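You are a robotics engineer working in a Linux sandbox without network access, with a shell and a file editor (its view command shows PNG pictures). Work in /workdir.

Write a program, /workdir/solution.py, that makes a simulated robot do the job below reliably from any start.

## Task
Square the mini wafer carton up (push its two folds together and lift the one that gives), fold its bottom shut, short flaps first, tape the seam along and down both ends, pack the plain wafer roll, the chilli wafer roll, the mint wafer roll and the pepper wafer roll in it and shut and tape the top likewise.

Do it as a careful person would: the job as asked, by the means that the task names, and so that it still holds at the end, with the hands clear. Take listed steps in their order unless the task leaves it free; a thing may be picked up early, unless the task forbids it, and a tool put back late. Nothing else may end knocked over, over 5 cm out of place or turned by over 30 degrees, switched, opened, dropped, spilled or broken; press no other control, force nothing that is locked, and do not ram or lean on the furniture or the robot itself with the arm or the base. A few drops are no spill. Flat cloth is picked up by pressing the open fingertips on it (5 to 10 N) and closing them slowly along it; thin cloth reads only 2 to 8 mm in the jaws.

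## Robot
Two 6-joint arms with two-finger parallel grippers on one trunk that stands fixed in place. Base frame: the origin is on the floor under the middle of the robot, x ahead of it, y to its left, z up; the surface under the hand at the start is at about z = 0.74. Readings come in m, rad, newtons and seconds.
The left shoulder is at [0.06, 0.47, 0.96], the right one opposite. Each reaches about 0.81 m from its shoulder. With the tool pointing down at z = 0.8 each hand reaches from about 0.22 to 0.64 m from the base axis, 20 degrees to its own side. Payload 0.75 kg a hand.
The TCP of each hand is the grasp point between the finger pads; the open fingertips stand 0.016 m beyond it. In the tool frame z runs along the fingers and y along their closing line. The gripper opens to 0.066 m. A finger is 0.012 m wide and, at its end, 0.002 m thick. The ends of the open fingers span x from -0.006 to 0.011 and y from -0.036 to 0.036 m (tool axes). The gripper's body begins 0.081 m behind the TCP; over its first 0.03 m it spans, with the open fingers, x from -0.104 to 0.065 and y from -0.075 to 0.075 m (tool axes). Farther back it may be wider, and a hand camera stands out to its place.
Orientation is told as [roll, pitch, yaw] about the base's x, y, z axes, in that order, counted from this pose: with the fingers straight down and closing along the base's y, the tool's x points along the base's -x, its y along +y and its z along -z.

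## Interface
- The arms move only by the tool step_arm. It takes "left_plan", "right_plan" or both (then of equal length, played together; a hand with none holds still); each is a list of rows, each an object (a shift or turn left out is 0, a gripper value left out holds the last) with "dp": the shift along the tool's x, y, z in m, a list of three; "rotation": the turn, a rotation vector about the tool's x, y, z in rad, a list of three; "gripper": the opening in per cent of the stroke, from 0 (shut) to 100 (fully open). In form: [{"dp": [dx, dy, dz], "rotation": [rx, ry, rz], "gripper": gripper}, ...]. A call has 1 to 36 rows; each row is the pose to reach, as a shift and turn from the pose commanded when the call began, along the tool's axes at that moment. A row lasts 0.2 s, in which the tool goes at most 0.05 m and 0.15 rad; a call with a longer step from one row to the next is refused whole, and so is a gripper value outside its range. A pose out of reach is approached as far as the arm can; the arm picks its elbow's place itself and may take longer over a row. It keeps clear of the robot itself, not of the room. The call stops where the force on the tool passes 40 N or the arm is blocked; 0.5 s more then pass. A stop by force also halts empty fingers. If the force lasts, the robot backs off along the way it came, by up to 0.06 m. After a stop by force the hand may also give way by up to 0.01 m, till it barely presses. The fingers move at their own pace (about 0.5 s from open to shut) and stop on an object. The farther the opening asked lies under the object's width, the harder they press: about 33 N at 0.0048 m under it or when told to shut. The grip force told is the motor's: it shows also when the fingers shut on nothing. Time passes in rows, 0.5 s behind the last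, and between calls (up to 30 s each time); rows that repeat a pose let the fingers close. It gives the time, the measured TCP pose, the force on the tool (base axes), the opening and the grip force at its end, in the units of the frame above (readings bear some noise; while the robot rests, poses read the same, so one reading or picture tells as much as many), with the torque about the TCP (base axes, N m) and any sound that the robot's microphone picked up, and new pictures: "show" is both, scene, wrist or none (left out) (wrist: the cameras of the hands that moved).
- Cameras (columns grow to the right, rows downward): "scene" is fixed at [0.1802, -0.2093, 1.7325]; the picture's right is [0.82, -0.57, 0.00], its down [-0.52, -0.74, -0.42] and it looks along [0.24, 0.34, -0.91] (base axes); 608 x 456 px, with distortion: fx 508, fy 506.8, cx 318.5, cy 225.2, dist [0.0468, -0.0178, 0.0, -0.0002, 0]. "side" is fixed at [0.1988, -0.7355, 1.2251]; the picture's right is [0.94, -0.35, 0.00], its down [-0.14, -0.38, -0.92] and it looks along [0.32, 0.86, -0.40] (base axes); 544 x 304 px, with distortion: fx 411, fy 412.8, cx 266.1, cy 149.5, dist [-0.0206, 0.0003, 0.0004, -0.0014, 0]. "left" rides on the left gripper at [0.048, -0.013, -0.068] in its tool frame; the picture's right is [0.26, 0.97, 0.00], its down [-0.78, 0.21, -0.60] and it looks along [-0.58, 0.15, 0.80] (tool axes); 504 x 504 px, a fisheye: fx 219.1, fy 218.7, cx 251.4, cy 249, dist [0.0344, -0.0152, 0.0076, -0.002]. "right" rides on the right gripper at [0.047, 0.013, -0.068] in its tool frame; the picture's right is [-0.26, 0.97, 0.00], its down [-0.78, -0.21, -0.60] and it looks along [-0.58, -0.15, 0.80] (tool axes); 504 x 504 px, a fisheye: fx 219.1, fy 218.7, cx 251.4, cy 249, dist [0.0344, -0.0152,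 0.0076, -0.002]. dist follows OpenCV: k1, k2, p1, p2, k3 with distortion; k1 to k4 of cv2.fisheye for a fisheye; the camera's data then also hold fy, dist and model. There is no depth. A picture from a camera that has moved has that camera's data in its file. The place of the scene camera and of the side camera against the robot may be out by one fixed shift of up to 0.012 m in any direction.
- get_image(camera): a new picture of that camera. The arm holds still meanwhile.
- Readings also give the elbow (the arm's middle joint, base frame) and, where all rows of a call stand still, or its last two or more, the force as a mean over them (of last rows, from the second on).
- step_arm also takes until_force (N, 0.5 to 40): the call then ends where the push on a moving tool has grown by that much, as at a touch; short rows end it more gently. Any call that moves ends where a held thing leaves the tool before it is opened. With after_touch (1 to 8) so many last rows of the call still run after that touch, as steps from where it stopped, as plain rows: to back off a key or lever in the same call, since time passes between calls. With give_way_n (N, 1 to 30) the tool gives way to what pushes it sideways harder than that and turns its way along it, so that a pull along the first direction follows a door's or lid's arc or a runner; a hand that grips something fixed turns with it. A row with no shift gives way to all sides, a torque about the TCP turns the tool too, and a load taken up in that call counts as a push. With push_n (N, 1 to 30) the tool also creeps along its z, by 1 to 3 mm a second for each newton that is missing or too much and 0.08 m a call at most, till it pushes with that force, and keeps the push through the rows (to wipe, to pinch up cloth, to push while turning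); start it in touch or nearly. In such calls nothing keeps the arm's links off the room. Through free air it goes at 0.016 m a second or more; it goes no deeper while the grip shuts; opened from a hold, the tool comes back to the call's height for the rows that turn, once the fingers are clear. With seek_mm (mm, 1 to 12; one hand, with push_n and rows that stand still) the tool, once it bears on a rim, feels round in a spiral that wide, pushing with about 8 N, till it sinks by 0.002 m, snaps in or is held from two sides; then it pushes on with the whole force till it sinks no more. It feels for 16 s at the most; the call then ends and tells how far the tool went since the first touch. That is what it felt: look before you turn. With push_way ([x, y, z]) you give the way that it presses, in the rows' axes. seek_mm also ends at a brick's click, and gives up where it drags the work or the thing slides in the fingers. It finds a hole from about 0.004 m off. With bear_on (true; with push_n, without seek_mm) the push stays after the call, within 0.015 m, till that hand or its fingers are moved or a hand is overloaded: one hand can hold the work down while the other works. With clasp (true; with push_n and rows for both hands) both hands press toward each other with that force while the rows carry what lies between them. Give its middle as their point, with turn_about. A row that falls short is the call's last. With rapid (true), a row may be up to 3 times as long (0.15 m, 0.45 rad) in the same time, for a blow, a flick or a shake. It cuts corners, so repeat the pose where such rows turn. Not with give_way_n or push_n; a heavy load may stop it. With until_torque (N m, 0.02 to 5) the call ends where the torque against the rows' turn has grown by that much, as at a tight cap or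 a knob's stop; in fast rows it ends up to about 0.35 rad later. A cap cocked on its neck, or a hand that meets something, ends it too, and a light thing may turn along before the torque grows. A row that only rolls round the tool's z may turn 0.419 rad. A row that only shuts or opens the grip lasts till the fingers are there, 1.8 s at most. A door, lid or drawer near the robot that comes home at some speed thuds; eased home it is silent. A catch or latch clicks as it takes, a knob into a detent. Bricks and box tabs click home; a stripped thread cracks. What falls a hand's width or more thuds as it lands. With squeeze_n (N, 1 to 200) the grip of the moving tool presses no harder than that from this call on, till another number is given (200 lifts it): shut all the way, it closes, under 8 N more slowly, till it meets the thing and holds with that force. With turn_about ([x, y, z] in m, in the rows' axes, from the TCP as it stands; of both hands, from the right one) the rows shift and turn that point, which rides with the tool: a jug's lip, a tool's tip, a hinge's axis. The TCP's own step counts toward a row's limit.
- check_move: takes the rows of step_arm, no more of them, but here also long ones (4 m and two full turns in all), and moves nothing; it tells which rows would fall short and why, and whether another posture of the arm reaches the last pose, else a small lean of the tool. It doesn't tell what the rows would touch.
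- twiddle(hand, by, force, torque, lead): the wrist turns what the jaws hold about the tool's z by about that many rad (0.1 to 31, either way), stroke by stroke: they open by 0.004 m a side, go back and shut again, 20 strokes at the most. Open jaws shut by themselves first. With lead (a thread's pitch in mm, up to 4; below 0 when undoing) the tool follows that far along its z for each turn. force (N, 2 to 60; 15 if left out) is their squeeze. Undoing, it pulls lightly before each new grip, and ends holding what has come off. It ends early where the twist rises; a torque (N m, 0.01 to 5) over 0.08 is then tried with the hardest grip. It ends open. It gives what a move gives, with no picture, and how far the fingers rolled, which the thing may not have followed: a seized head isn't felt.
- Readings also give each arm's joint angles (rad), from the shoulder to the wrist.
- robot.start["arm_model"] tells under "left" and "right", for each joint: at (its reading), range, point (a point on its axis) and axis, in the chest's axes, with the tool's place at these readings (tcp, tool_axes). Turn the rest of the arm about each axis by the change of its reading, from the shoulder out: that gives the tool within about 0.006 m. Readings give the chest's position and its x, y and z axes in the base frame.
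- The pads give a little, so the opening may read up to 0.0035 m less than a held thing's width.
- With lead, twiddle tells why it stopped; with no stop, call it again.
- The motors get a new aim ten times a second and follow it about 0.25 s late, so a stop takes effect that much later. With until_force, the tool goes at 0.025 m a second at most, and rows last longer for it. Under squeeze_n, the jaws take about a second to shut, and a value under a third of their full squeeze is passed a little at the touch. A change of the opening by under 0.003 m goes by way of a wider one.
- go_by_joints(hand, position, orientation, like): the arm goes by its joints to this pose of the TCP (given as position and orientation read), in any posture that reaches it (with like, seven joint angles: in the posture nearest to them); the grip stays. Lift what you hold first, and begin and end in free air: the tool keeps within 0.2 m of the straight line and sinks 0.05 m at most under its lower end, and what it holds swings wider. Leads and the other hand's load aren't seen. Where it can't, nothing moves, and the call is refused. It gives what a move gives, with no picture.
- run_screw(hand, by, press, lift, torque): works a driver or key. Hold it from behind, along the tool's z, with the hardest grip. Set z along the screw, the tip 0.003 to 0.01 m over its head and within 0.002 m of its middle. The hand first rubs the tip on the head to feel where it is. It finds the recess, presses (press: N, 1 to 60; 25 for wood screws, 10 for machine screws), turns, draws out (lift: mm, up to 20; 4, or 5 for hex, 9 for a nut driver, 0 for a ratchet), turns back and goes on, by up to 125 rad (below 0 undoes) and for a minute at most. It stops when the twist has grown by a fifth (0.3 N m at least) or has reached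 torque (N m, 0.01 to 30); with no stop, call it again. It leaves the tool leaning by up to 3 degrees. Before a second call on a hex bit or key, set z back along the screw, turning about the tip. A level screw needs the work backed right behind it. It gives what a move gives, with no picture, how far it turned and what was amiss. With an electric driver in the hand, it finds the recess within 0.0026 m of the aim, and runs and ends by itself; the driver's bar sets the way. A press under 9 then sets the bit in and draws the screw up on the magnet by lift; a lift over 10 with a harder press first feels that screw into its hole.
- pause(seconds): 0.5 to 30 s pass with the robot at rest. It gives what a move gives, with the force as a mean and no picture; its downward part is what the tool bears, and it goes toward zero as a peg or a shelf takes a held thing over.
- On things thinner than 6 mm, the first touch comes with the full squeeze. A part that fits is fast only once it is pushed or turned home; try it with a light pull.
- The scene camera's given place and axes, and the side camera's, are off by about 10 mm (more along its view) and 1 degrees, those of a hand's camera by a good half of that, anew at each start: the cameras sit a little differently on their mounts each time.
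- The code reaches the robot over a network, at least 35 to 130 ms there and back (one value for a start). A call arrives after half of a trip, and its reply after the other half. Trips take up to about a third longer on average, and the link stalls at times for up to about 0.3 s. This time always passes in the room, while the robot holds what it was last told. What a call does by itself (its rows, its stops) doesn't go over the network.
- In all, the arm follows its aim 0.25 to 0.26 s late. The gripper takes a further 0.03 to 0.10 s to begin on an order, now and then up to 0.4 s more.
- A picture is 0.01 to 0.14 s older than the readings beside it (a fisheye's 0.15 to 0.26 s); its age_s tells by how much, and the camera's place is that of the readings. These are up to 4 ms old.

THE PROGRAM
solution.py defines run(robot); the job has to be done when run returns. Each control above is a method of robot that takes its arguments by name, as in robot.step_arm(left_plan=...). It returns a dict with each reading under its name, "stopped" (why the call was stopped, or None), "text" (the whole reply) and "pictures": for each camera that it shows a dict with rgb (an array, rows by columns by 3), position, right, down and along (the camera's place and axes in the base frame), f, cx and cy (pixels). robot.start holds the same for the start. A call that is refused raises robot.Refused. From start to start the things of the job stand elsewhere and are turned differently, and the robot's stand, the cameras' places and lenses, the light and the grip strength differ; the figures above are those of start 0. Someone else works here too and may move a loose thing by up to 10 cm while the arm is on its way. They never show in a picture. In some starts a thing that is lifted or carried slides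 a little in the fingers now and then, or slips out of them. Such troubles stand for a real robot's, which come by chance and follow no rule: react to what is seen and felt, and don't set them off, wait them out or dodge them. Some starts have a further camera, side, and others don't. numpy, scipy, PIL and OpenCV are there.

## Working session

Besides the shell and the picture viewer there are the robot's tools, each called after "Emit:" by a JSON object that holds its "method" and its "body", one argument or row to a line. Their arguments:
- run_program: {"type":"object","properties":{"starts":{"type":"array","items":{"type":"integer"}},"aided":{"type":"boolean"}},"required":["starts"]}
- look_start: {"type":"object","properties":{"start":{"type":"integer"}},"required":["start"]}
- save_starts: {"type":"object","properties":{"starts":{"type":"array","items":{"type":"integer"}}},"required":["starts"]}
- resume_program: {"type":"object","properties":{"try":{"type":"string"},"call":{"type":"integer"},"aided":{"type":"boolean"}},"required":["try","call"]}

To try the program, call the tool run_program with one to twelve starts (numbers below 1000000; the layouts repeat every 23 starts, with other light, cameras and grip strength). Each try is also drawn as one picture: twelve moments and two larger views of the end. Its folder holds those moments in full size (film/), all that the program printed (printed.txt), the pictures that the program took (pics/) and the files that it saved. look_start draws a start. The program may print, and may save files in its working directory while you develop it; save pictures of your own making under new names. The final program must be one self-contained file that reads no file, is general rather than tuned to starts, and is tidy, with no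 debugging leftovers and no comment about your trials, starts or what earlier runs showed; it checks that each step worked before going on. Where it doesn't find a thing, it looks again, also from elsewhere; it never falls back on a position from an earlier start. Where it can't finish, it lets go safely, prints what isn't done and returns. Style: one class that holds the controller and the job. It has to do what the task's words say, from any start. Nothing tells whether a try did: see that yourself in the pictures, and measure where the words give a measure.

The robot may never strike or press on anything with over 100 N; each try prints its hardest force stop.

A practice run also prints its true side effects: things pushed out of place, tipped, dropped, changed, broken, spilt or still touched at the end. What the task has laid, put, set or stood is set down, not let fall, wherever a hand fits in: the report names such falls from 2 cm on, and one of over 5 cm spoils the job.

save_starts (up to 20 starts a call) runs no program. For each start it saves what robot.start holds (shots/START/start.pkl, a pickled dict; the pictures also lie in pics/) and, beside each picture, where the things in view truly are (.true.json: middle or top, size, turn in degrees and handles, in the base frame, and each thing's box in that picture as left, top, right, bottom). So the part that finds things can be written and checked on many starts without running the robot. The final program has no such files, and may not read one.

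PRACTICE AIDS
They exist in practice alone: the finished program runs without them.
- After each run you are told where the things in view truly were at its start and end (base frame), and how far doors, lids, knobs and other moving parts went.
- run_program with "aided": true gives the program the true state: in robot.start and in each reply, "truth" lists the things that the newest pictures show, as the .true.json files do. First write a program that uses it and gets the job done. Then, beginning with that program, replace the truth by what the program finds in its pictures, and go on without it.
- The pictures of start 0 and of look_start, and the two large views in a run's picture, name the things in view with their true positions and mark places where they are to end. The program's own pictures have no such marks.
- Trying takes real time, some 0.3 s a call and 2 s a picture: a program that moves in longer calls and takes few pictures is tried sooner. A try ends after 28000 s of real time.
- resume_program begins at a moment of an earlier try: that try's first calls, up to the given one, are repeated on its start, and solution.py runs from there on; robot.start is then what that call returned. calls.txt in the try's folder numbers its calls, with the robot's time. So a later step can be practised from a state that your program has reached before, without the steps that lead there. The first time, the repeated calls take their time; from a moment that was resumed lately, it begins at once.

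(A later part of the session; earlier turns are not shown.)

Emit:
{"method": "run_program", "body": {
  "starts": [0,1,3,4,5,6],
  "aided": true
}}

```text
start 0: the program ran to its end; ended at 104 s after 46 calls; force stops 0; side effects: none; picture: runs/064_start0/film.png
truly, at the start (base frame, m): plain wafer roll middle [0.23, 0.271, 0.765], turned -89.0 degrees; mini wafer carton inside top [0.435, 0.072, 0.816], turned -104.0 degrees; chilli wafer roll middle [0.305, 0.28, 0.765], turned -93.0 degrees; mint wafer roll middle [0.423, 0.352, 0.765], turned -86.0 degrees; pepper wafer roll middle [0.518, 0.318, 0.765], turned -118.0 degrees; mini wafer carton back bottom flap middle [0.358, -0.058, 0.751], turned to 0.0 degrees (shut 90.0, open 0.0); mini wafer carton front bottom flap middle [0.393, 0.083, 0.742], turned to 0.0 degrees (shut 90.0, open 0.0); mini wafer carton right bottom flap middle [0.35, -0.105, 0.744], turned to -0.0 degrees (shut 90.0, open 0.0); mini wafer carton left bottom flap middle [0.409, 0.128, 0.748], turned to 0.0 degrees (shut 90.0, open 0.0); mini wafer carton back wall middle [0.433, -0.077, 0.751], turned to 178.0 degrees (shut 90.0, open 0.0); mini wafer carton right wall middle [0.421, -0.123, 0.744], turned to 2.0 degrees (shut 90.0, open 0.0); mini wafer carton left wall middle [0.48, 0.11, 0.748], turned to 2.0 degrees (shut 90.0, open 0.0); mini wafer carton back top flap middle [0.508, -0.096, 0.751], turned to 0.0 degrees (shut 90.0, open 0.0); mini wafer carton right top flap middle [0.492, -0.141, 0.744], turned to -0.0 degrees (shut 90.0, open 0.0); mini wafer carton front top flap middle [0.544, 0.044, 0.742], turned to 0.0 degrees (shut 90.0, open 0.0); mini wafer carton left top flap middle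 [0.552, 0.092, 0.748], turned to 0.0 degrees (shut 90.0, open 0.0)
truly, at the end (base frame, m): mini wafer carton middle [0.469, 0.064, 0.742], turned -104.0 degrees; plain wafer roll middle [0.23, 0.271, 0.765], turned -89.0 degrees; mini wafer carton inside top [0.435, 0.072, 0.816], turned -104.0 degrees; chilli wafer roll middle [0.305, 0.28, 0.765], turned -93.0 degrees; mint wafer roll middle [0.423, 0.352, 0.765], turned -86.0 degrees; pepper wafer roll middle [0.518, 0.318, 0.765], turned -118.0 degrees; red tape gun middle [0.384, -0.326, 0.769], turned 10.0 degrees; mini wafer carton left bottom flap middle [0.409, 0.128, 0.748], turned to 0.0 degrees (shut 90.0, open 0.0); mini wafer carton left wall middle [0.48, 0.11, 0.748], turned to 2.0 degrees (shut 90.0, open 0.0); mini wafer carton front bottom flap middle [0.393, 0.083, 0.742], turned to 0.0 degrees (shut 90.0, open 0.0); mini wafer carton left top flap middle [0.552, 0.092, 0.748], turned to 0.0 degrees (shut 90.0, open 0.0); mini wafer carton right top flap middle [0.492, -0.141, 0.744], turned to -0.0 degrees (shut 90.0, open 0.0); mini wafer carton right wall middle [0.421, -0.123, 0.744], turned to 2.0 degrees (shut 90.0, open 0.0); mini wafer carton right bottom flap middle [0.35, -0.105, 0.744], turned to -0.0 degrees (shut 90.0, open 0.0); mini wafer carton front top flap middle [0.544, 0.044, 0.742], turned to 0.0 degrees (shut 90.0, open 0.0); mini wafer carton back top flap middle [0.508, -0.096, 0.751], turned to 0.0 degrees (shut 90.0, open 0.0)
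truly, parts that move: mini wafer carton back bottom flap turns from 90 (shut) to 0 (open) degrees: 0 at the start, 0 to 0 on the way, 0 at the end; mini wafer carton front bottom flap turns from 90 (shut) to 0 (open) degrees: 0 at the start, 0 to 0 on the way, 0 at the end; mini wafer carton right bottom flap turns from 90 (shut) to 0 (open) degrees: -0 at the start, -0 to -0 on the way, -0 at the end; mini wafer carton left bottom flap turns from 90 (shut) to 0 (open) degrees: 0 at the start, 0 to 0 on the way, 0 at the end; mini wafer carton back wall turns from 90 (shut) to 0 (open) degrees: 178 at the start, 178 to 178 on the way, 178 at the end; mini wafer carton right wall turns from 90 (shut) to 0 (open) degrees: 2 at the start, 2 to 2 on the way, 2 at the end; mini wafer carton left wall turns from 90 (shut) to 0 (open) degrees: 2 at the start, 2 to 2 on the way, 2 at the end; mini wafer carton back top flap turns from 90 (shut) to 0 (open) degrees: 0 at the start, 0 to 0 on the way, 0 at the end
n 2190 inl 0.99 [ 28 247 230 183  39  26 233  67 250 249 223  91  71 241]
label z 0.7523
['3,-3,4,-8,29,36', '-1,5,-6,3,36,-11'] 0.6034130285188601 {'left': array([0.0712, 0.0588]), 'right': array([0.0537, 0.0476])}
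== cal #35 t=89

start 1: the program ran to its end; ended at 101 s after 46 calls; force stops 0; side effects: none; picture: runs/064_start1/film.png
truly, at the start (base frame, m): mini wafer carton middle [0.432, 0.033, 0.742], turned -88.0 degrees; plain wafer roll middle [0.285, 0.288, 0.765], turned -98.0 degrees; mini wafer carton inside top [0.398, 0.031, 0.816], turned -88.0 degrees; chilli wafer roll middle [0.394, 0.282, 0.765], turned -91.0 degrees; mint wafer roll middle [0.472, 0.322, 0.765], turned -102.0 degrees; pepper wafer roll middle [0.559, 0.294, 0.765], turned -103.0 degrees; mini wafer carton front bottom flap middle [0.355, 0.03, 0.742], turned to 0.0 degrees (shut 90.0, open 0.0); mini wafer carton left bottom flap middle [0.357, 0.077, 0.748], turned to 0.0 degrees (shut 90.0, open 0.0); mini wafer carton back bottom flap middle [0.36, -0.115, 0.751], turned to 0.0 degrees (shut 90.0, open 0.0); mini wafer carton left wall middle [0.431, 0.08, 0.748], turned to 2.0 degrees (shut 90.0, open 0.0); mini wafer carton right bottom flap middle [0.366, -0.163, 0.744], turned to -0.0 degrees (shut 90.0, open 0.0); mini wafer carton back wall middle [0.438, -0.112, 0.751], turned to 178.0 degrees (shut 90.0, open 0.0); mini wafer carton front top flap middle [0.51, 0.035, 0.742], turned to 0.0 degrees (shut 90.0, open 0.0); mini wafer carton left top flap middle [0.504, 0.083, 0.748], turned to 0.0 degrees (shut 90.0, open 0.0); mini wafer carton back top flap middle [0.515, -0.109, 0.751], turned to 0.0 degrees (shut 90.0, open 0.0); red tape gun middle [0.434, -0.326, 0.769], turned 10.0 degrees
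truly, at the end (base frame, m): mini wafer carton middle [0.432, 0.033, 0.742], turned -88.0 degrees; plain wafer roll middle [0.285, 0.288, 0.765], turned -98.0 degrees; mini wafer carton inside top [0.398, 0.031, 0.816], turned -88.0 degrees; chilli wafer roll middle [0.394, 0.282, 0.765], turned -91.0 degrees; mint wafer roll middle [0.472, 0.322, 0.765], turned -102.0 degrees; pepper wafer roll middle [0.559, 0.294, 0.765], turned -103.0 degrees; red tape gun middle [0.434, -0.326, 0.769], turned 10.0 degrees; mini wafer carton left bottom flap middle [0.357, 0.077, 0.748], turned to 0.0 degrees (shut 90.0, open 0.0); mini wafer carton left wall middle [0.431, 0.08, 0.748], turned to 2.0 degrees (shut 90.0, open 0.0); mini wafer carton right bottom flap middle [0.366, -0.163, 0.744], turned to -0.0 degrees (shut 90.0, open 0.0); mini wafer carton right wall middle [0.44, -0.16, 0.744], turned to 2.0 degrees (shut 90.0, open 0.0); mini wafer carton left top flap middle [0.504, 0.083, 0.748], turned to 0.0 degrees (shut 90.0, open 0.0); mini wafer carton front bottom flap middle [0.355, 0.03, 0.742], turned to 0.0 degrees (shut 90.0, open 0.0); mini wafer carton back bottom flap middle [0.36, -0.115, 0.751], turned to 0.0 degrees (shut 90.0, open 0.0); mini wafer carton back wall middle [0.438, -0.112, 0.751], turned to 178.0 degrees (shut 90.0, open 0.0); mini wafer carton front top flap middle [0.51, 0.035, 0.742], turned to 0.0 degrees (shut 90.0, open 0.0)
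truly, parts that move: mini wafer carton front bottom flap turns from 90 (shut) to 0 (open) degrees: 0 at the start, 0 to 0 on the way, 0 at the end; mini wafer carton left bottom flap turns from 90 (shut) to 0 (open) degrees: 0 at the start, 0 to 0 on the way, 0 at the end; mini wafer carton back bottom flap turns from 90 (shut) to 0 (open) degrees: 0 at the start, 0 to 0 on the way, 0 at the end; mini wafer carton left wall turns from 90 (shut) to 0 (open) degrees: 2 at the start, 2 to 2 on the way, 2 at the end; mini wafer carton right bottom flap turns from 90 (shut) to 0 (open) degrees: -0 at the start, -0 to -0 on the way, -0 at the end; mini wafer carton back wall turns from 90 (shut) to 0 (open) degrees: 178 at the start, 178 to 178 on the way, 178 at the end; mini wafer carton front top flap turns from 90 (shut) to 0 (open) degrees: 0 at the start, 0 to 0 on the way, 0 at the end; mini wafer carton left top flap turns from 90 (shut) to 0 (open) degrees: 0 at the start, 0 to 0 on the way, 0 at the end
n 2498 inl 1.00 [ 53 299 235 220  65  41 281  96 246 245 235 117  90 265]
label z 0.7521
['16,1,-2,-38,12,42', '-1,2,1,3,18,21'] 0.6386877333856588 {'left': array([0.0356, 0.0149]), 'right': array([ 0.0173, -0.0075])}
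== cal #35 t=87

start 3: the program ran to its end; ended at 100 s after 46 calls; force stops 0; side effects: none; picture: runs/064_start3/film.png
truly, at the start (base frame, m): mini wafer carton middle [0.481, 0.055, 0.742], turned -95.0 degrees; plain wafer roll middle [0.289, 0.295, 0.765], turned -76.0 degrees; mini wafer carton inside top [0.447, 0.059, 0.816], turned -95.0 degrees; chilli wafer roll middle [0.374, 0.261, 0.765], turned -87.0 degrees; mint wafer roll middle [0.463, 0.295, 0.765], turned -96.0 degrees; pepper wafer roll middle [0.549, 0.288, 0.765], turned -95.0 degrees; mini wafer carton back bottom flap middle [0.391, -0.082, 0.751], turned to 0.0 degrees (shut 90.0, open 0.0); mini wafer carton front bottom flap middle [0.404, 0.062, 0.742], turned to 0.0 degrees (shut 90.0, open 0.0); mini wafer carton left bottom flap middle [0.412, 0.109, 0.748], turned to 0.0 degrees (shut 90.0, open 0.0); mini wafer carton right bottom flap middle [0.391, -0.13, 0.744], turned to -0.0 degrees (shut 90.0, open 0.0); mini wafer carton back wall middle [0.468, -0.089, 0.751], turned to 178.0 degrees (shut 90.0, open 0.0); mini wafer carton left wall middle [0.485, 0.103, 0.748], turned to 2.0 degrees (shut 90.0, open 0.0); mini wafer carton right wall middle [0.464, -0.136, 0.744], turned to 2.0 degrees (shut 90.0, open 0.0); mini wafer carton back top flap middle [0.545, -0.096, 0.751], turned to 0.0 degrees (shut 90.0, open 0.0); mini wafer carton front top flap middle [0.558, 0.049, 0.742], turned to 0.0 degrees (shut 90.0, open 0.0); mini wafer carton left top flap middle [0.559, 0.096, 0.748], turned to 0.0 degrees (shut 90.0, open 0.0)
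truly, at the end (base frame, m): mini wafer carton middle [0.481, 0.055, 0.742], turned -95.0 degrees; plain wafer roll middle [0.289, 0.295, 0.765], turned -76.0 degrees; mini wafer carton inside top [0.447, 0.059, 0.816], turned -95.0 degrees; chilli wafer roll middle [0.374, 0.261, 0.765], turned -87.0 degrees; mint wafer roll middle [0.463, 0.295, 0.765], turned -96.0 degrees; pepper wafer roll middle [0.549, 0.288, 0.765], turned -95.0 degrees; red tape gun middle [0.434, -0.376, 0.769], turned 10.0 degrees; mini wafer carton left bottom flap middle [0.412, 0.109, 0.748], turned to 0.0 degrees (shut 90.0, open 0.0); mini wafer carton left wall middle [0.485, 0.103, 0.748], turned to 2.0 degrees (shut 90.0, open 0.0); mini wafer carton front bottom flap middle [0.404, 0.062, 0.742], turned to 0.0 degrees (shut 90.0, open 0.0); mini wafer carton right bottom flap middle [0.391, -0.13, 0.744], turned to -0.0 degrees (shut 90.0, open 0.0); mini wafer carton right wall middle [0.464, -0.136, 0.744], turned to 2.0 degrees (shut 90.0, open 0.0); mini wafer carton left top flap middle [0.559, 0.096, 0.748], turned to 0.0 degrees (shut 90.0, open 0.0); mini wafer carton right top flap middle [0.537, -0.143, 0.744], turned to -0.0 degrees (shut 90.0, open 0.0); mini wafer carton back bottom flap middle [0.391, -0.082, 0.751], turned to 0.0 degrees (shut 90.0, open 0.0); mini wafer carton back wall middle [0.468, -0.089, 0.751], turned to 178.0 degrees (shut 90.0, open 0.0)
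truly, parts that move: mini wafer carton back bottom flap turns from 90 (shut) to 0 (open) degrees: 0 at the start, 0 to 0 on the way, 0 at the end; mini wafer carton front bottom flap turns from 90 (shut) to 0 (open) degrees: 0 at the start, 0 to 0 on the way, 0 at the end; mini wafer carton left bottom flap turns from 90 (shut) to 0 (open) degrees: 0 at the start, 0 to 0 on the way, 0 at the end; mini wafer carton right bottom flap turns from 90 (shut) to 0 (open) degrees: -0 at the start, -0 to -0 on the way, -0 at the end; mini wafer carton back wall turns from 90 (shut) to 0 (open) degrees: 178 at the start, 178 to 178 on the way, 178 at the end; mini wafer carton left wall turns from 90 (shut) to 0 (open) degrees: 2 at the start, 2 to 2 on the way, 2 at the end; mini wafer carton right wall turns from 90 (shut) to 0 (open) degrees: 2 at the start, 2 to 2 on the way, 2 at the end; mini wafer carton back top flap turns from 90 (shut) to 0 (open) degrees: 0 at the start, 0 to 0 on the way, 0 at the end
n 2178 inl 0.99 [ 35 237 163 172  55  31 262  69 278 234 207 100  79 245]
label z 0.7536
['9,4,-7,-20,-0,39', '3,-5,4,-14,-0,45'] 0.6185338109429432 {'left': array([0.007 , 0.0297]), 'right': array([0.0102, 0.0315])}
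== cal #35 t=86

start 4: the program ran to its end; ended at 102 s after 46 calls; force stops 0; side effects: none; picture: runs/064_start4/film.png
truly, at the start (base frame, m): mini wafer carton middle [0.409, 0.062, 0.742], turned -86.0 degrees; plain wafer roll middle [0.289, 0.249, 0.765], turned -86.0 degrees; mini wafer carton inside top [0.374, 0.06, 0.816], turned -86.0 degrees; chilli wafer roll middle [0.374, 0.285, 0.765], turned -81.0 degrees; mint wafer roll middle [0.456, 0.307, 0.765], turned -95.0 degrees; pepper wafer roll middle [0.575, 0.256, 0.765], turned -118.0 degrees; mini wafer carton back bottom flap middle [0.341, -0.088, 0.751], turned to 0.0 degrees (shut 90.0, open 0.0); mini wafer carton front bottom flap middle [0.331, 0.057, 0.742], turned to 0.0 degrees (shut 90.0, open 0.0); mini wafer carton back wall middle [0.418, -0.083, 0.751], turned to 178.0 degrees (shut 90.0, open 0.0); mini wafer carton left bottom flap middle [0.332, 0.105, 0.748], turned to 0.0 degrees (shut 90.0, open 0.0); mini wafer carton left wall middle [0.406, 0.109, 0.748], turned to 2.0 degrees (shut 90.0, open 0.0); mini wafer carton right bottom flap middle [0.348, -0.135, 0.744], turned to -0.0 degrees (shut 90.0, open 0.0); mini wafer carton back top flap middle [0.496, -0.078, 0.751], turned to 0.0 degrees (shut 90.0, open 0.0); mini wafer carton front top flap middle [0.486, 0.067, 0.742], turned to 0.0 degrees (shut 90.0, open 0.0); mini wafer carton left top flap middle [0.479, 0.114, 0.748], turned to 0.0 degrees (shut 90.0, open 0.0); carton leaflet middle [0.748, -0.096, 0.873], turned -97.0 degrees
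truly, at the end (base frame, m): mini wafer carton middle [0.409, 0.062, 0.742], turned -86.0 degrees; plain wafer roll middle [0.289, 0.249, 0.765], turned -86.0 degrees; mini wafer carton inside top [0.374, 0.06, 0.816], turned -86.0 degrees; chilli wafer roll middle [0.374, 0.285, 0.765], turned -81.0 degrees; mint wafer roll middle [0.456, 0.307, 0.765], turned -95.0 degrees; pepper wafer roll middle [0.575, 0.256, 0.765], turned -118.0 degrees; red tape gun middle [0.434, -0.376, 0.769], turned 10.0 degrees; mini wafer carton left wall middle [0.406, 0.109, 0.748], turned to 2.0 degrees (shut 90.0, open 0.0); mini wafer carton left bottom flap middle [0.332, 0.105, 0.748], turned to 0.0 degrees (shut 90.0, open 0.0); mini wafer carton left top flap middle [0.479, 0.114, 0.748], turned to 0.0 degrees (shut 90.0, open 0.0); mini wafer carton front bottom flap middle [0.331, 0.057, 0.742], turned to 0.0 degrees (shut 90.0, open 0.0); mini wafer carton right bottom flap middle [0.348, -0.135, 0.744], turned to -0.0 degrees (shut 90.0, open 0.0); mini wafer carton front top flap middle [0.486, 0.067, 0.742], turned to 0.0 degrees (shut 90.0, open 0.0); mini wafer carton right wall middle [0.421, -0.13, 0.744], turned to 2.0 degrees (shut 90.0, open 0.0); mini wafer carton right top flap middle [0.495, -0.125, 0.744], turned to -0.0 degrees (shut 90.0, open 0.0); mini wafer carton back bottom flap middle [0.341, -0.088, 0.751], turned to 0.0 degrees (shut 90.0, open 0.0)
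truly, parts that move: mini wafer carton back bottom flap turns from 90 (shut) to 0 (open) degrees: 0 at the start, 0 to 0 on the way, 0 at the end; mini wafer carton front bottom flap turns from 90 (shut) to 0 (open) degrees: 0 at the start, 0 to 0 on the way, 0 at the end; mini wafer carton back wall turns from 90 (shut) to 0 (open) degrees: 178 at the start, 178 to 178 on the way, 178 at the end; mini wafer carton left bottom flap turns from 90 (shut) to 0 (open) degrees: 0 at the start, 0 to 0 on the way, 0 at the end; mini wafer carton left wall turns from 90 (shut) to 0 (open) degrees: 2 at the start, 2 to 2 on the way, 2 at the end; mini wafer carton right bottom flap turns from 90 (shut) to 0 (open) degrees: -0 at the start, -0 to -0 on the way, -0 at the end; mini wafer carton back top flap turns from 90 (shut) to 0 (open) degrees: 0 at the start, 0 to 0 on the way, 0 at the end; mini wafer carton front top flap turns from 90 (shut) to 0 (open) degrees: 0 at the start, 0 to 0 on the way, 0 at the end
n 2097 inl 0.99 [ 55 253 211 187  51  34 259  63 214 189 200  99  63 207]
label z 0.7516
['22,3,-4,-58,0,-18', '-2,2,2,3,1,40'] 0.6471327079819518 {'left': array([-0.0155,  0.0396]), 'right': array([0.023 , 0.0342])}
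== cal #35 t=87

start 5: the program ran to its end; ended at 101 s after 46 calls; force stops 0; side effects: none; picture: runs/064_start5/film.png
truly, at the start (base frame, m): mini wafer carton middle [0.28, 0.056, 0.742], turned -79.0 degrees; plain wafer roll middle [0.25, 0.296, 0.765], turned -82.0 degrees; mini wafer carton inside top [0.246, 0.049, 0.816], turned -79.0 degrees; chilli wafer roll middle [0.336, 0.269, 0.765], turned -85.0 degrees; mint wafer roll middle [0.425, 0.275, 0.765], turned -80.0 degrees; pepper wafer roll middle [0.524, 0.305, 0.765], turned -82.0 degrees; mini wafer carton left wall middle [0.27, 0.102, 0.748], turned to 2.0 degrees (shut 90.0, open 0.0); mini wafer carton left top flap middle [0.343, 0.117, 0.748], turned to 0.0 degrees (shut 90.0, open 0.0); mini wafer carton front top flap middle [0.356, 0.071, 0.742], turned to 0.0 degrees (shut 90.0, open 0.0); mini wafer carton left bottom flap middle [0.198, 0.088, 0.748], turned to 0.0 degrees (shut 90.0, open 0.0); mini wafer carton front bottom flap middle [0.204, 0.04, 0.742], turned to 0.0 degrees (shut 90.0, open 0.0); mini wafer carton back wall middle [0.308, -0.087, 0.751], turned to 178.0 degrees (shut 90.0, open 0.0); mini wafer carton back top flap middle [0.385, -0.071, 0.751], turned to 0.0 degrees (shut 90.0, open 0.0); mini wafer carton back bottom flap middle [0.232, -0.102, 0.751], turned to 0.0 degrees (shut 90.0, open 0.0)
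truly, at the end (base frame, m): mini wafer carton middle [0.28, 0.056, 0.742], turned -79.0 degrees; plain wafer roll middle [0.25, 0.296, 0.765], turned -82.0 degrees; mini wafer carton inside top [0.246, 0.049, 0.816], turned -79.0 degrees; chilli wafer roll middle [0.336, 0.269, 0.765], turned -85.0 degrees; mint wafer roll middle [0.425, 0.275, 0.765], turned -80.0 degrees; pepper wafer roll middle [0.524, 0.305, 0.765], turned -82.0 degrees; red tape gun middle [0.384, -0.376, 0.769], turned 10.0 degrees; mini wafer carton left top flap middle [0.343, 0.117, 0.748], turned to 0.0 degrees (shut 90.0, open 0.0); mini wafer carton left wall middle [0.27, 0.102, 0.748], turned to 2.0 degrees (shut 90.0, open 0.0); mini wafer carton front top flap middle [0.356, 0.071, 0.742], turned to 0.0 degrees (shut 90.0, open 0.0); mini wafer carton right wall middle [0.318, -0.133, 0.744], turned to 2.0 degrees (shut 90.0, open 0.0); mini wafer carton left bottom flap middle [0.198, 0.088, 0.748], turned to 0.0 degrees (shut 90.0, open 0.0); mini wafer carton right top flap middle [0.39, -0.119, 0.744], turned to -0.0 degrees (shut 90.0, open 0.0); mini wafer carton front bottom flap middle [0.204, 0.04, 0.742], turned to 0.0 degrees (shut 90.0, open 0.0); mini wafer carton back wall middle [0.308, -0.087, 0.751], turned to 178.0 degrees (shut 90.0, open 0.0); mini wafer carton back top flap middle [0.385, -0.071, 0.751], turned to 0.0 degrees (shut 90.0, open 0.0)
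truly, parts that move: mini wafer carton left wall turns from 90 (shut) to 0 (open) degrees: 2 at the start, 2 to 2 on the way, 2 at the end; mini wafer carton left top flap turns from 90 (shut) to 0 (open) degrees: 0 at the start, 0 to 0 on the way, 0 at the end; mini wafer carton front top flap turns from 90 (shut) to 0 (open) degrees: 0 at the start, 0 to 0 on the way, 0 at the end; mini wafer carton left bottom flap turns from 90 (shut) to 0 (open) degrees: 0 at the start, 0 to 0 on the way, 0 at the end; mini wafer carton front bottom flap turns from 90 (shut) to 0 (open) degrees: 0 at the start, 0 to 0 on the way, 0 at the end; mini wafer carton back wall turns from 90 (shut) to 0 (open) degrees: 178 at the start, 178 to 178 on the way, 178 at the end; mini wafer carton back top flap turns from 90 (shut) to 0 (open) degrees: 0 at the start, 0 to 0 on the way, 0 at the end; mini wafer carton back bottom flap turns from 90 (shut) to 0 (open) degrees: 0 at the start, 0 to 0 on the way, 0 at the end
n 3255 inl 1.00 [ 70 323 338 240 158  29 328  99 338 395 329 144  87 365]
label z 0.7507
['7,3,2,6,-32,-10', '15,9,-2,-69,10,-13'] 0.6257094855731947 {'left': array([-0.0087,  0.0348]), 'right': array([0.    , 0.0241])}
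== cal #35 t=86

start 6: the program ran to its end; ended at 103 s after 46 calls; force stops 0; side effects: none; picture: runs/064_start6/film.png
truly, at the start (base frame, m): mini wafer carton middle [0.478, 0.049, 0.742], turned -107.0 degrees; plain wafer roll middle [0.341, 0.245, 0.765], turned -95.0 degrees; mini wafer carton inside top [0.445, 0.059, 0.816], turned -107.0 degrees; chilli wafer roll middle [0.451, 0.276, 0.765], turned -87.0 degrees; mint wafer roll middle [0.522, 0.27, 0.765], turned -89.0 degrees; pepper wafer roll middle [0.626, 0.236, 0.765], turned -108.0 degrees; mini wafer carton back bottom flap middle [0.361, -0.066, 0.751], turned to 0.0 degrees (shut 90.0, open 0.0); mini wafer carton back wall middle [0.435, -0.089, 0.751], turned to 178.0 degrees (shut 90.0, open 0.0); mini wafer carton front bottom flap middle [0.404, 0.072, 0.742], turned to 0.0 degrees (shut 90.0, open 0.0); mini wafer carton left bottom flap middle [0.422, 0.116, 0.748], turned to 0.0 degrees (shut 90.0, open 0.0); mini wafer carton back top flap middle [0.509, -0.112, 0.751], turned to 0.0 degrees (shut 90.0, open 0.0); mini wafer carton left wall middle [0.492, 0.095, 0.748], turned to 2.0 degrees (shut 90.0, open 0.0); mini wafer carton front top flap middle [0.552, 0.026, 0.742], turned to 0.0 degrees (shut 90.0, open 0.0); mini wafer carton left top flap middle [0.563, 0.073, 0.748], turned to 0.0 degrees (shut 90.0, open 0.0); red tape gun middle [0.484, -0.376, 0.769], turned 10.0 degrees
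truly, at the end (base frame, m): mini wafer carton middle [0.478, 0.049, 0.742], turned -107.0 degrees; plain wafer roll middle [0.341, 0.245, 0.765], turned -95.0 degrees; mini wafer carton inside top [0.445, 0.059, 0.816], turned -107.0 degrees; chilli wafer roll middle [0.451, 0.276, 0.765], turned -87.0 degrees; mint wafer roll middle [0.522, 0.27, 0.765], turned -89.0 degrees; pepper wafer roll middle [0.626, 0.236, 0.765], turned -108.0 degrees; red tape gun middle [0.484, -0.376, 0.769], turned 10.0 degrees; mini wafer carton left bottom flap middle [0.422, 0.116, 0.748], turned to 0.0 degrees (shut 90.0, open 0.0); mini wafer carton front bottom flap middle [0.404, 0.072, 0.742], turned to 0.0 degrees (shut 90.0, open 0.0); mini wafer carton left wall middle [0.492, 0.095, 0.748], turned to 2.0 degrees (shut 90.0, open 0.0); mini wafer carton right top flap middle [0.491, -0.157, 0.744], turned to -0.0 degrees (shut 90.0, open 0.0); mini wafer carton right wall middle [0.421, -0.135, 0.744], turned to 2.0 degrees (shut 90.0, open 0.0); mini wafer carton right bottom flap middle [0.351, -0.113, 0.744], turned to -0.0 degrees (shut 90.0, open 0.0); mini wafer carton left top flap middle [0.563, 0.073, 0.748], turned to 0.0 degrees (shut 90.0, open 0.0); mini wafer carton back top flap middle [0.509, -0.112, 0.751], turned to 0.0 degrees (shut 90.0, open 0.0); mini wafer carton back wall middle [0.435, -0.089, 0.751], turned to 178.0 degrees (shut 90.0, open 0.0)
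truly, parts that move: mini wafer carton back bottom flap turns from 90 (shut) to 0 (open) degrees: 0 at the start, 0 to 0 on the way, 0 at the end; mini wafer carton back wall turns from 90 (shut) to 0 (open) degrees: 178 at the start, 178 to 178 on the way, 178 at the end; mini wafer carton front bottom flap turns from 90 (shut) to 0 (open) degrees: 0 at the start, 0 to 0 on the way, 0 at the end; mini wafer carton left bottom flap turns from 90 (shut) to 0 (open) degrees: 0 at the start, 0 to 0 on the way, 0 at the end; mini wafer carton back top flap turns from 90 (shut) to 0 (open) degrees: 0 at the start, 0 to 0 on the way, 0 at the end; mini wafer carton left wall turns from 90 (shut) to 0 (open) degrees: 2 at the start, 2 to 2 on the way, 2 at the end; mini wafer carton front top flap turns from 90 (shut) to 0 (open) degrees: 0 at the start, 0 to 0 on the way, 0 at the end; mini wafer carton left top flap turns from 90 (shut) to 0 (open) degrees: 0 at the start, 0 to 0 on the way, 0 at the end
n 1691 inl 0.99 [ 26 174 122 117  57  20 172  65 197 179 167  94  75 215]
label z 0.7550
['-3,-4,1,-0,13,13', '-0,-4,-0,1,7,18'] 0.6926340581422131 {'left': array([0.062 , 0.0465]), 'right': array([0.051 , 0.0418])}
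== cal #35 t=88
```

```bash
cd /workdir && ls && ls src dev && wc -l src/*.py && cat src/0_head.py
```

```text
__pycache__
dev
pics
runs
shots
solution.py
src
start0
tmp
dev:
an1.py
an2.py
b.py
ba.py
cam.py
e061.py
e062.py
e1.py
e2.py
e_pass.py
fit.py
geo.py
harness.py
lib.py
m.py
mk.py
mk.sh
off.py
ov.py
sfm.py
x.py

src:
0_head.py
1_motion.py
2_vision.py
  169 src/0_head.py
  196 src/1_motion.py
  187 src/2_vision.py
  552 total
"""Square up the mini wafer carton, shut and tape its bottom, pack four rolls, shut and tape its top.

Lengths are in metres, forces in newtons, joint angles in radians and all other angles in degrees.
A pose is (position, axes); a row of a motion is (position, axes, jaw gap or None).
"""
import math

import cv2
import numpy as np
from scipy import sparse
from scipy.spatial.transform import Rotation

X, Y, Z = np.eye(3)
HANDS = ('left', 'right')
SIDE = {'left': 1, 'right': -1}
TABLE = 0.74

# The arms; the left one mirrors the right one.
SHOULDER = np.array([0.06, -0.47, 0.96])
MIRROR = np.diag([1.0, -1.0, 1.0])
TOOL_DOWN = np.diag([-1.0, 1.0, -1.0])
UPPER_ARM, FOREARM, HAND, ELBOW_BEND = 0.3059, 0.3, 0.1997, 0.1974
JOINT_LOW = np.array([-3.054, -1.815, 0.035, -3.054, -1.832, -3.054])
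JOINT_HIGH = np.array([3.054, 1.221, 3.106, 3.054, 2.199, 3.054])
JOINT_STIFFNESS = np.array([150.0, 230.0, 220.0, 55.0, 75.0, 10.0])
STROKE, TIP = 0.066, 0.016
HAND_HULL = np.array(
    [(0, y, TIP) for y in (-0.035, 0, 0.035)] + [(x, y, -0.035) for x in (-0.012, 0.012) for y in (-0.048, 0.048)]
    + [(x, y, z) for x in (-0.028, 0.028) for y in (-0.075, -0.03, 0.03, 0.075) for z in (-0.081, -0.111)]
    + [(x, y, z) for x in (-0.104, -0.065) for y in (-0.022, 0.022) for z in (-0.096, -0.13)]
    + [(0.065, y, -0.066) for y in (-0.025, 0.025)]
    + [(x, y, -0.2) for x in (-0.035, 0.035) for y in (-0.035, 0.035)])
CALIBRATION_POSTURES = np.array([
    (-0.07, 0.44, 1.82, 1.02, 1.16, -1.89), (1.33, -0.23, 2.15, -0.96, 0.85, -2.74),
    (1.52, 0.97, 0.56, -0.65, 1.82, -0.33), (1.36, -0.01, 2.26, -1.29, 0.82, 0.33),
    (0.84, 1.03, 0.50, 0.61, 1.59, 1.85), (-0.01, 0.05, 2.11, 1.01, 1.28, 2.09),
    (0.85, 0.20, 1.45, 0.30, 1.15, 0.60)])

# The carton: inner length and width, wall height, flap length and the card's thickness.
LENGTH, WIDTH, WALL, FLAP, CARD = 0.24, 0.145, 0.081, 0.072, 0.0036
END = LENGTH / 2 + CARD


def sin(angle):
    return math.sin(math.radians(angle))


def cos(angle):
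    return math.cos(math.radians(angle))


def unit(vector):
    return np.asarray(vector, float) / np.linalg.norm(vector)


def heading(angle):
    return np.array([cos(angle), sin(angle), 0.0])


def rotation(vector):
    return Rotation.from_rotvec(vector).as_matrix()


def rotation_vector(matrix):
    return Rotation.from_matrix(matrix).as_rotvec()


def turn(axis, angle):
    return rotation(unit(axis) * math.radians(angle))


def about_y(radians):
    c, s = math.cos(radians), math.sin(radians)
    return np.array([[c, 0, s], [0, 1, 0], [-s, 0, c]])


def about_z(radians):
    c, s = math.cos(radians), math.sin(radians)
    return np.array([[c, -s, 0], [s, c, 0], [0, 0, 1]])


def frame(along, x):
    """Tool axes with the fingers pointing `along` and the tool's x as near to `x` as can be."""
    along = unit(along)
    x = unit(x - along * (x @ along))
    return np.column_stack([x, np.cross(along, x), along])


def tip_at(point, axes, gap=None):
    return point - axes[:, 2] * TIP, axes, gap


def between(start, end, count):
    """`count` evenly spaced poses after `start`, the last one at `end`."""
    swing = rotation_vector(end[1] @ start[1].T)
    return [(start[0] + (end[0] - start[0]) * k / count, rotation(swing * k / count) @ start[1])
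            for k in range(1, count + 1)]


def distance(a, b):
    """The shift (m) and the turn (rad) between two poses."""
    return np.linalg.norm(a[0] - b[0]), np.linalg.norm(rotation_vector(a[1] @ b[1].T))


def forward(hand, q):
    elbow = SHOULDER + about_z(q[0]) @ about_y(q[1] + ELBOW_BEND)[:, 2] * UPPER_ARM
    forearm = about_z(q[0]) @ about_y(q[1] + q[2])
    axes = forearm @ about_z(q[3]) @ about_y(q[4]) @ about_z(q[5])
    position = elbow + forearm[:, 2] * FOREARM + axes[:, 2] * HAND
    return (MIRROR @ position, MIRROR @ axes @ MIRROR) if hand == 'left' else (position, axes)


def inverse(hand, pose, near=None):
    """The joint angles for a pose (those nearest to `near`, if given), or None beyond the arm's length."""
    position, axes = (MIRROR @ pose[0], MIRROR @ pose[1] @ MIRROR) if hand == 'left' else pose[:2]
    wrist = position - axes[:, 2] * HAND - SHOULDER
    bend = (wrist @ wrist - UPPER_ARM ** 2 - FOREARM ** 2) / (2 * UPPER_ARM * FOREARM)
    if abs(bend) > 1:
        return None
    elbow, waist = math.acos(bend), math.atan2(wrist[1], wrist[0])
    shoulder = (math.atan2(math.hypot(wrist[0], wrist[1]), wrist[2])
                - math.atan2(FOREARM * math.sin(elbow), UPPER_ARM + FOREARM * bend))
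    rest = (about_z(waist) @ about_y(shoulder + elbow)).T @ axes
    q = np.array([waist, shoulder - ELBOW_BEND, elbow + ELBOW_BEND, math.atan2(rest[1, 2], rest[0, 2]),
                  math.acos(np.clip(rest[2, 2], -1, 1)), math.atan2(rest[2, 1], -rest[2, 0])])
    if near is None:
        return q
    options = np.array([q, q * [1, 1, 1, 1, -1, 1] + [0, 0, 0, math.pi, 0, math.pi]])
    options = near + (options - near + math.pi) % math.tau - math.pi
    return options[np.abs(options - near).sum(axis=1).argmin()]


def jacobian(hand, q):
    position, axes = forward(hand, q)
    columns = []
    for nudge in np.eye(6) * 1e-5:
        moved, turned = forward(hand, q + nudge)
        spin = turned @ axes.T
        columns.append([*(moved - position), spin[2, 1], spin[0, 2], spin[1, 0]])
    return np.array(columns).T / 1e-5


def joint_lag(q, way):
    """How far the soft joints come to rest behind their command, having last moved `way` (-1 to 1)."""
    lever = UPPER_ARM * math.sin(q[1] + ELBOW_BEND) + 0.6 * FOREARM * math.sin(q[1] + q[2]) + 0.01
    rising = np.array([3.2, 1.2 - 14 * lever, 3.4, 3.0, 3.5, 3.3])
    falling = np.array([-2.9, -15 - 82 * lever, -13.6, -3.0, -3.7, -3.3])
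    return (rising + falling + way * (rising - falling)) / 2000


def ramp(values, low, high):
    return np.clip((values - low) / (high - low), 0, 1)


def slab(centre, *half_edges):
    """The corners of a block."""
    corners = np.array([centre], float)
    for edge in half_edges:
        corners = np.vstack([corners + edge, corners - edge])
    return corners


def disc(centre, first, second, half_height):
    """Points round both rims of a cylinder."""
    angles = np.linspace(0, math.tau, 24, endpoint=False)[:, None]
    rim = centre + np.cos(angles) * first + np.sin(angles) * second
    return np.vstack([rim + half_height, rim - half_height])
```

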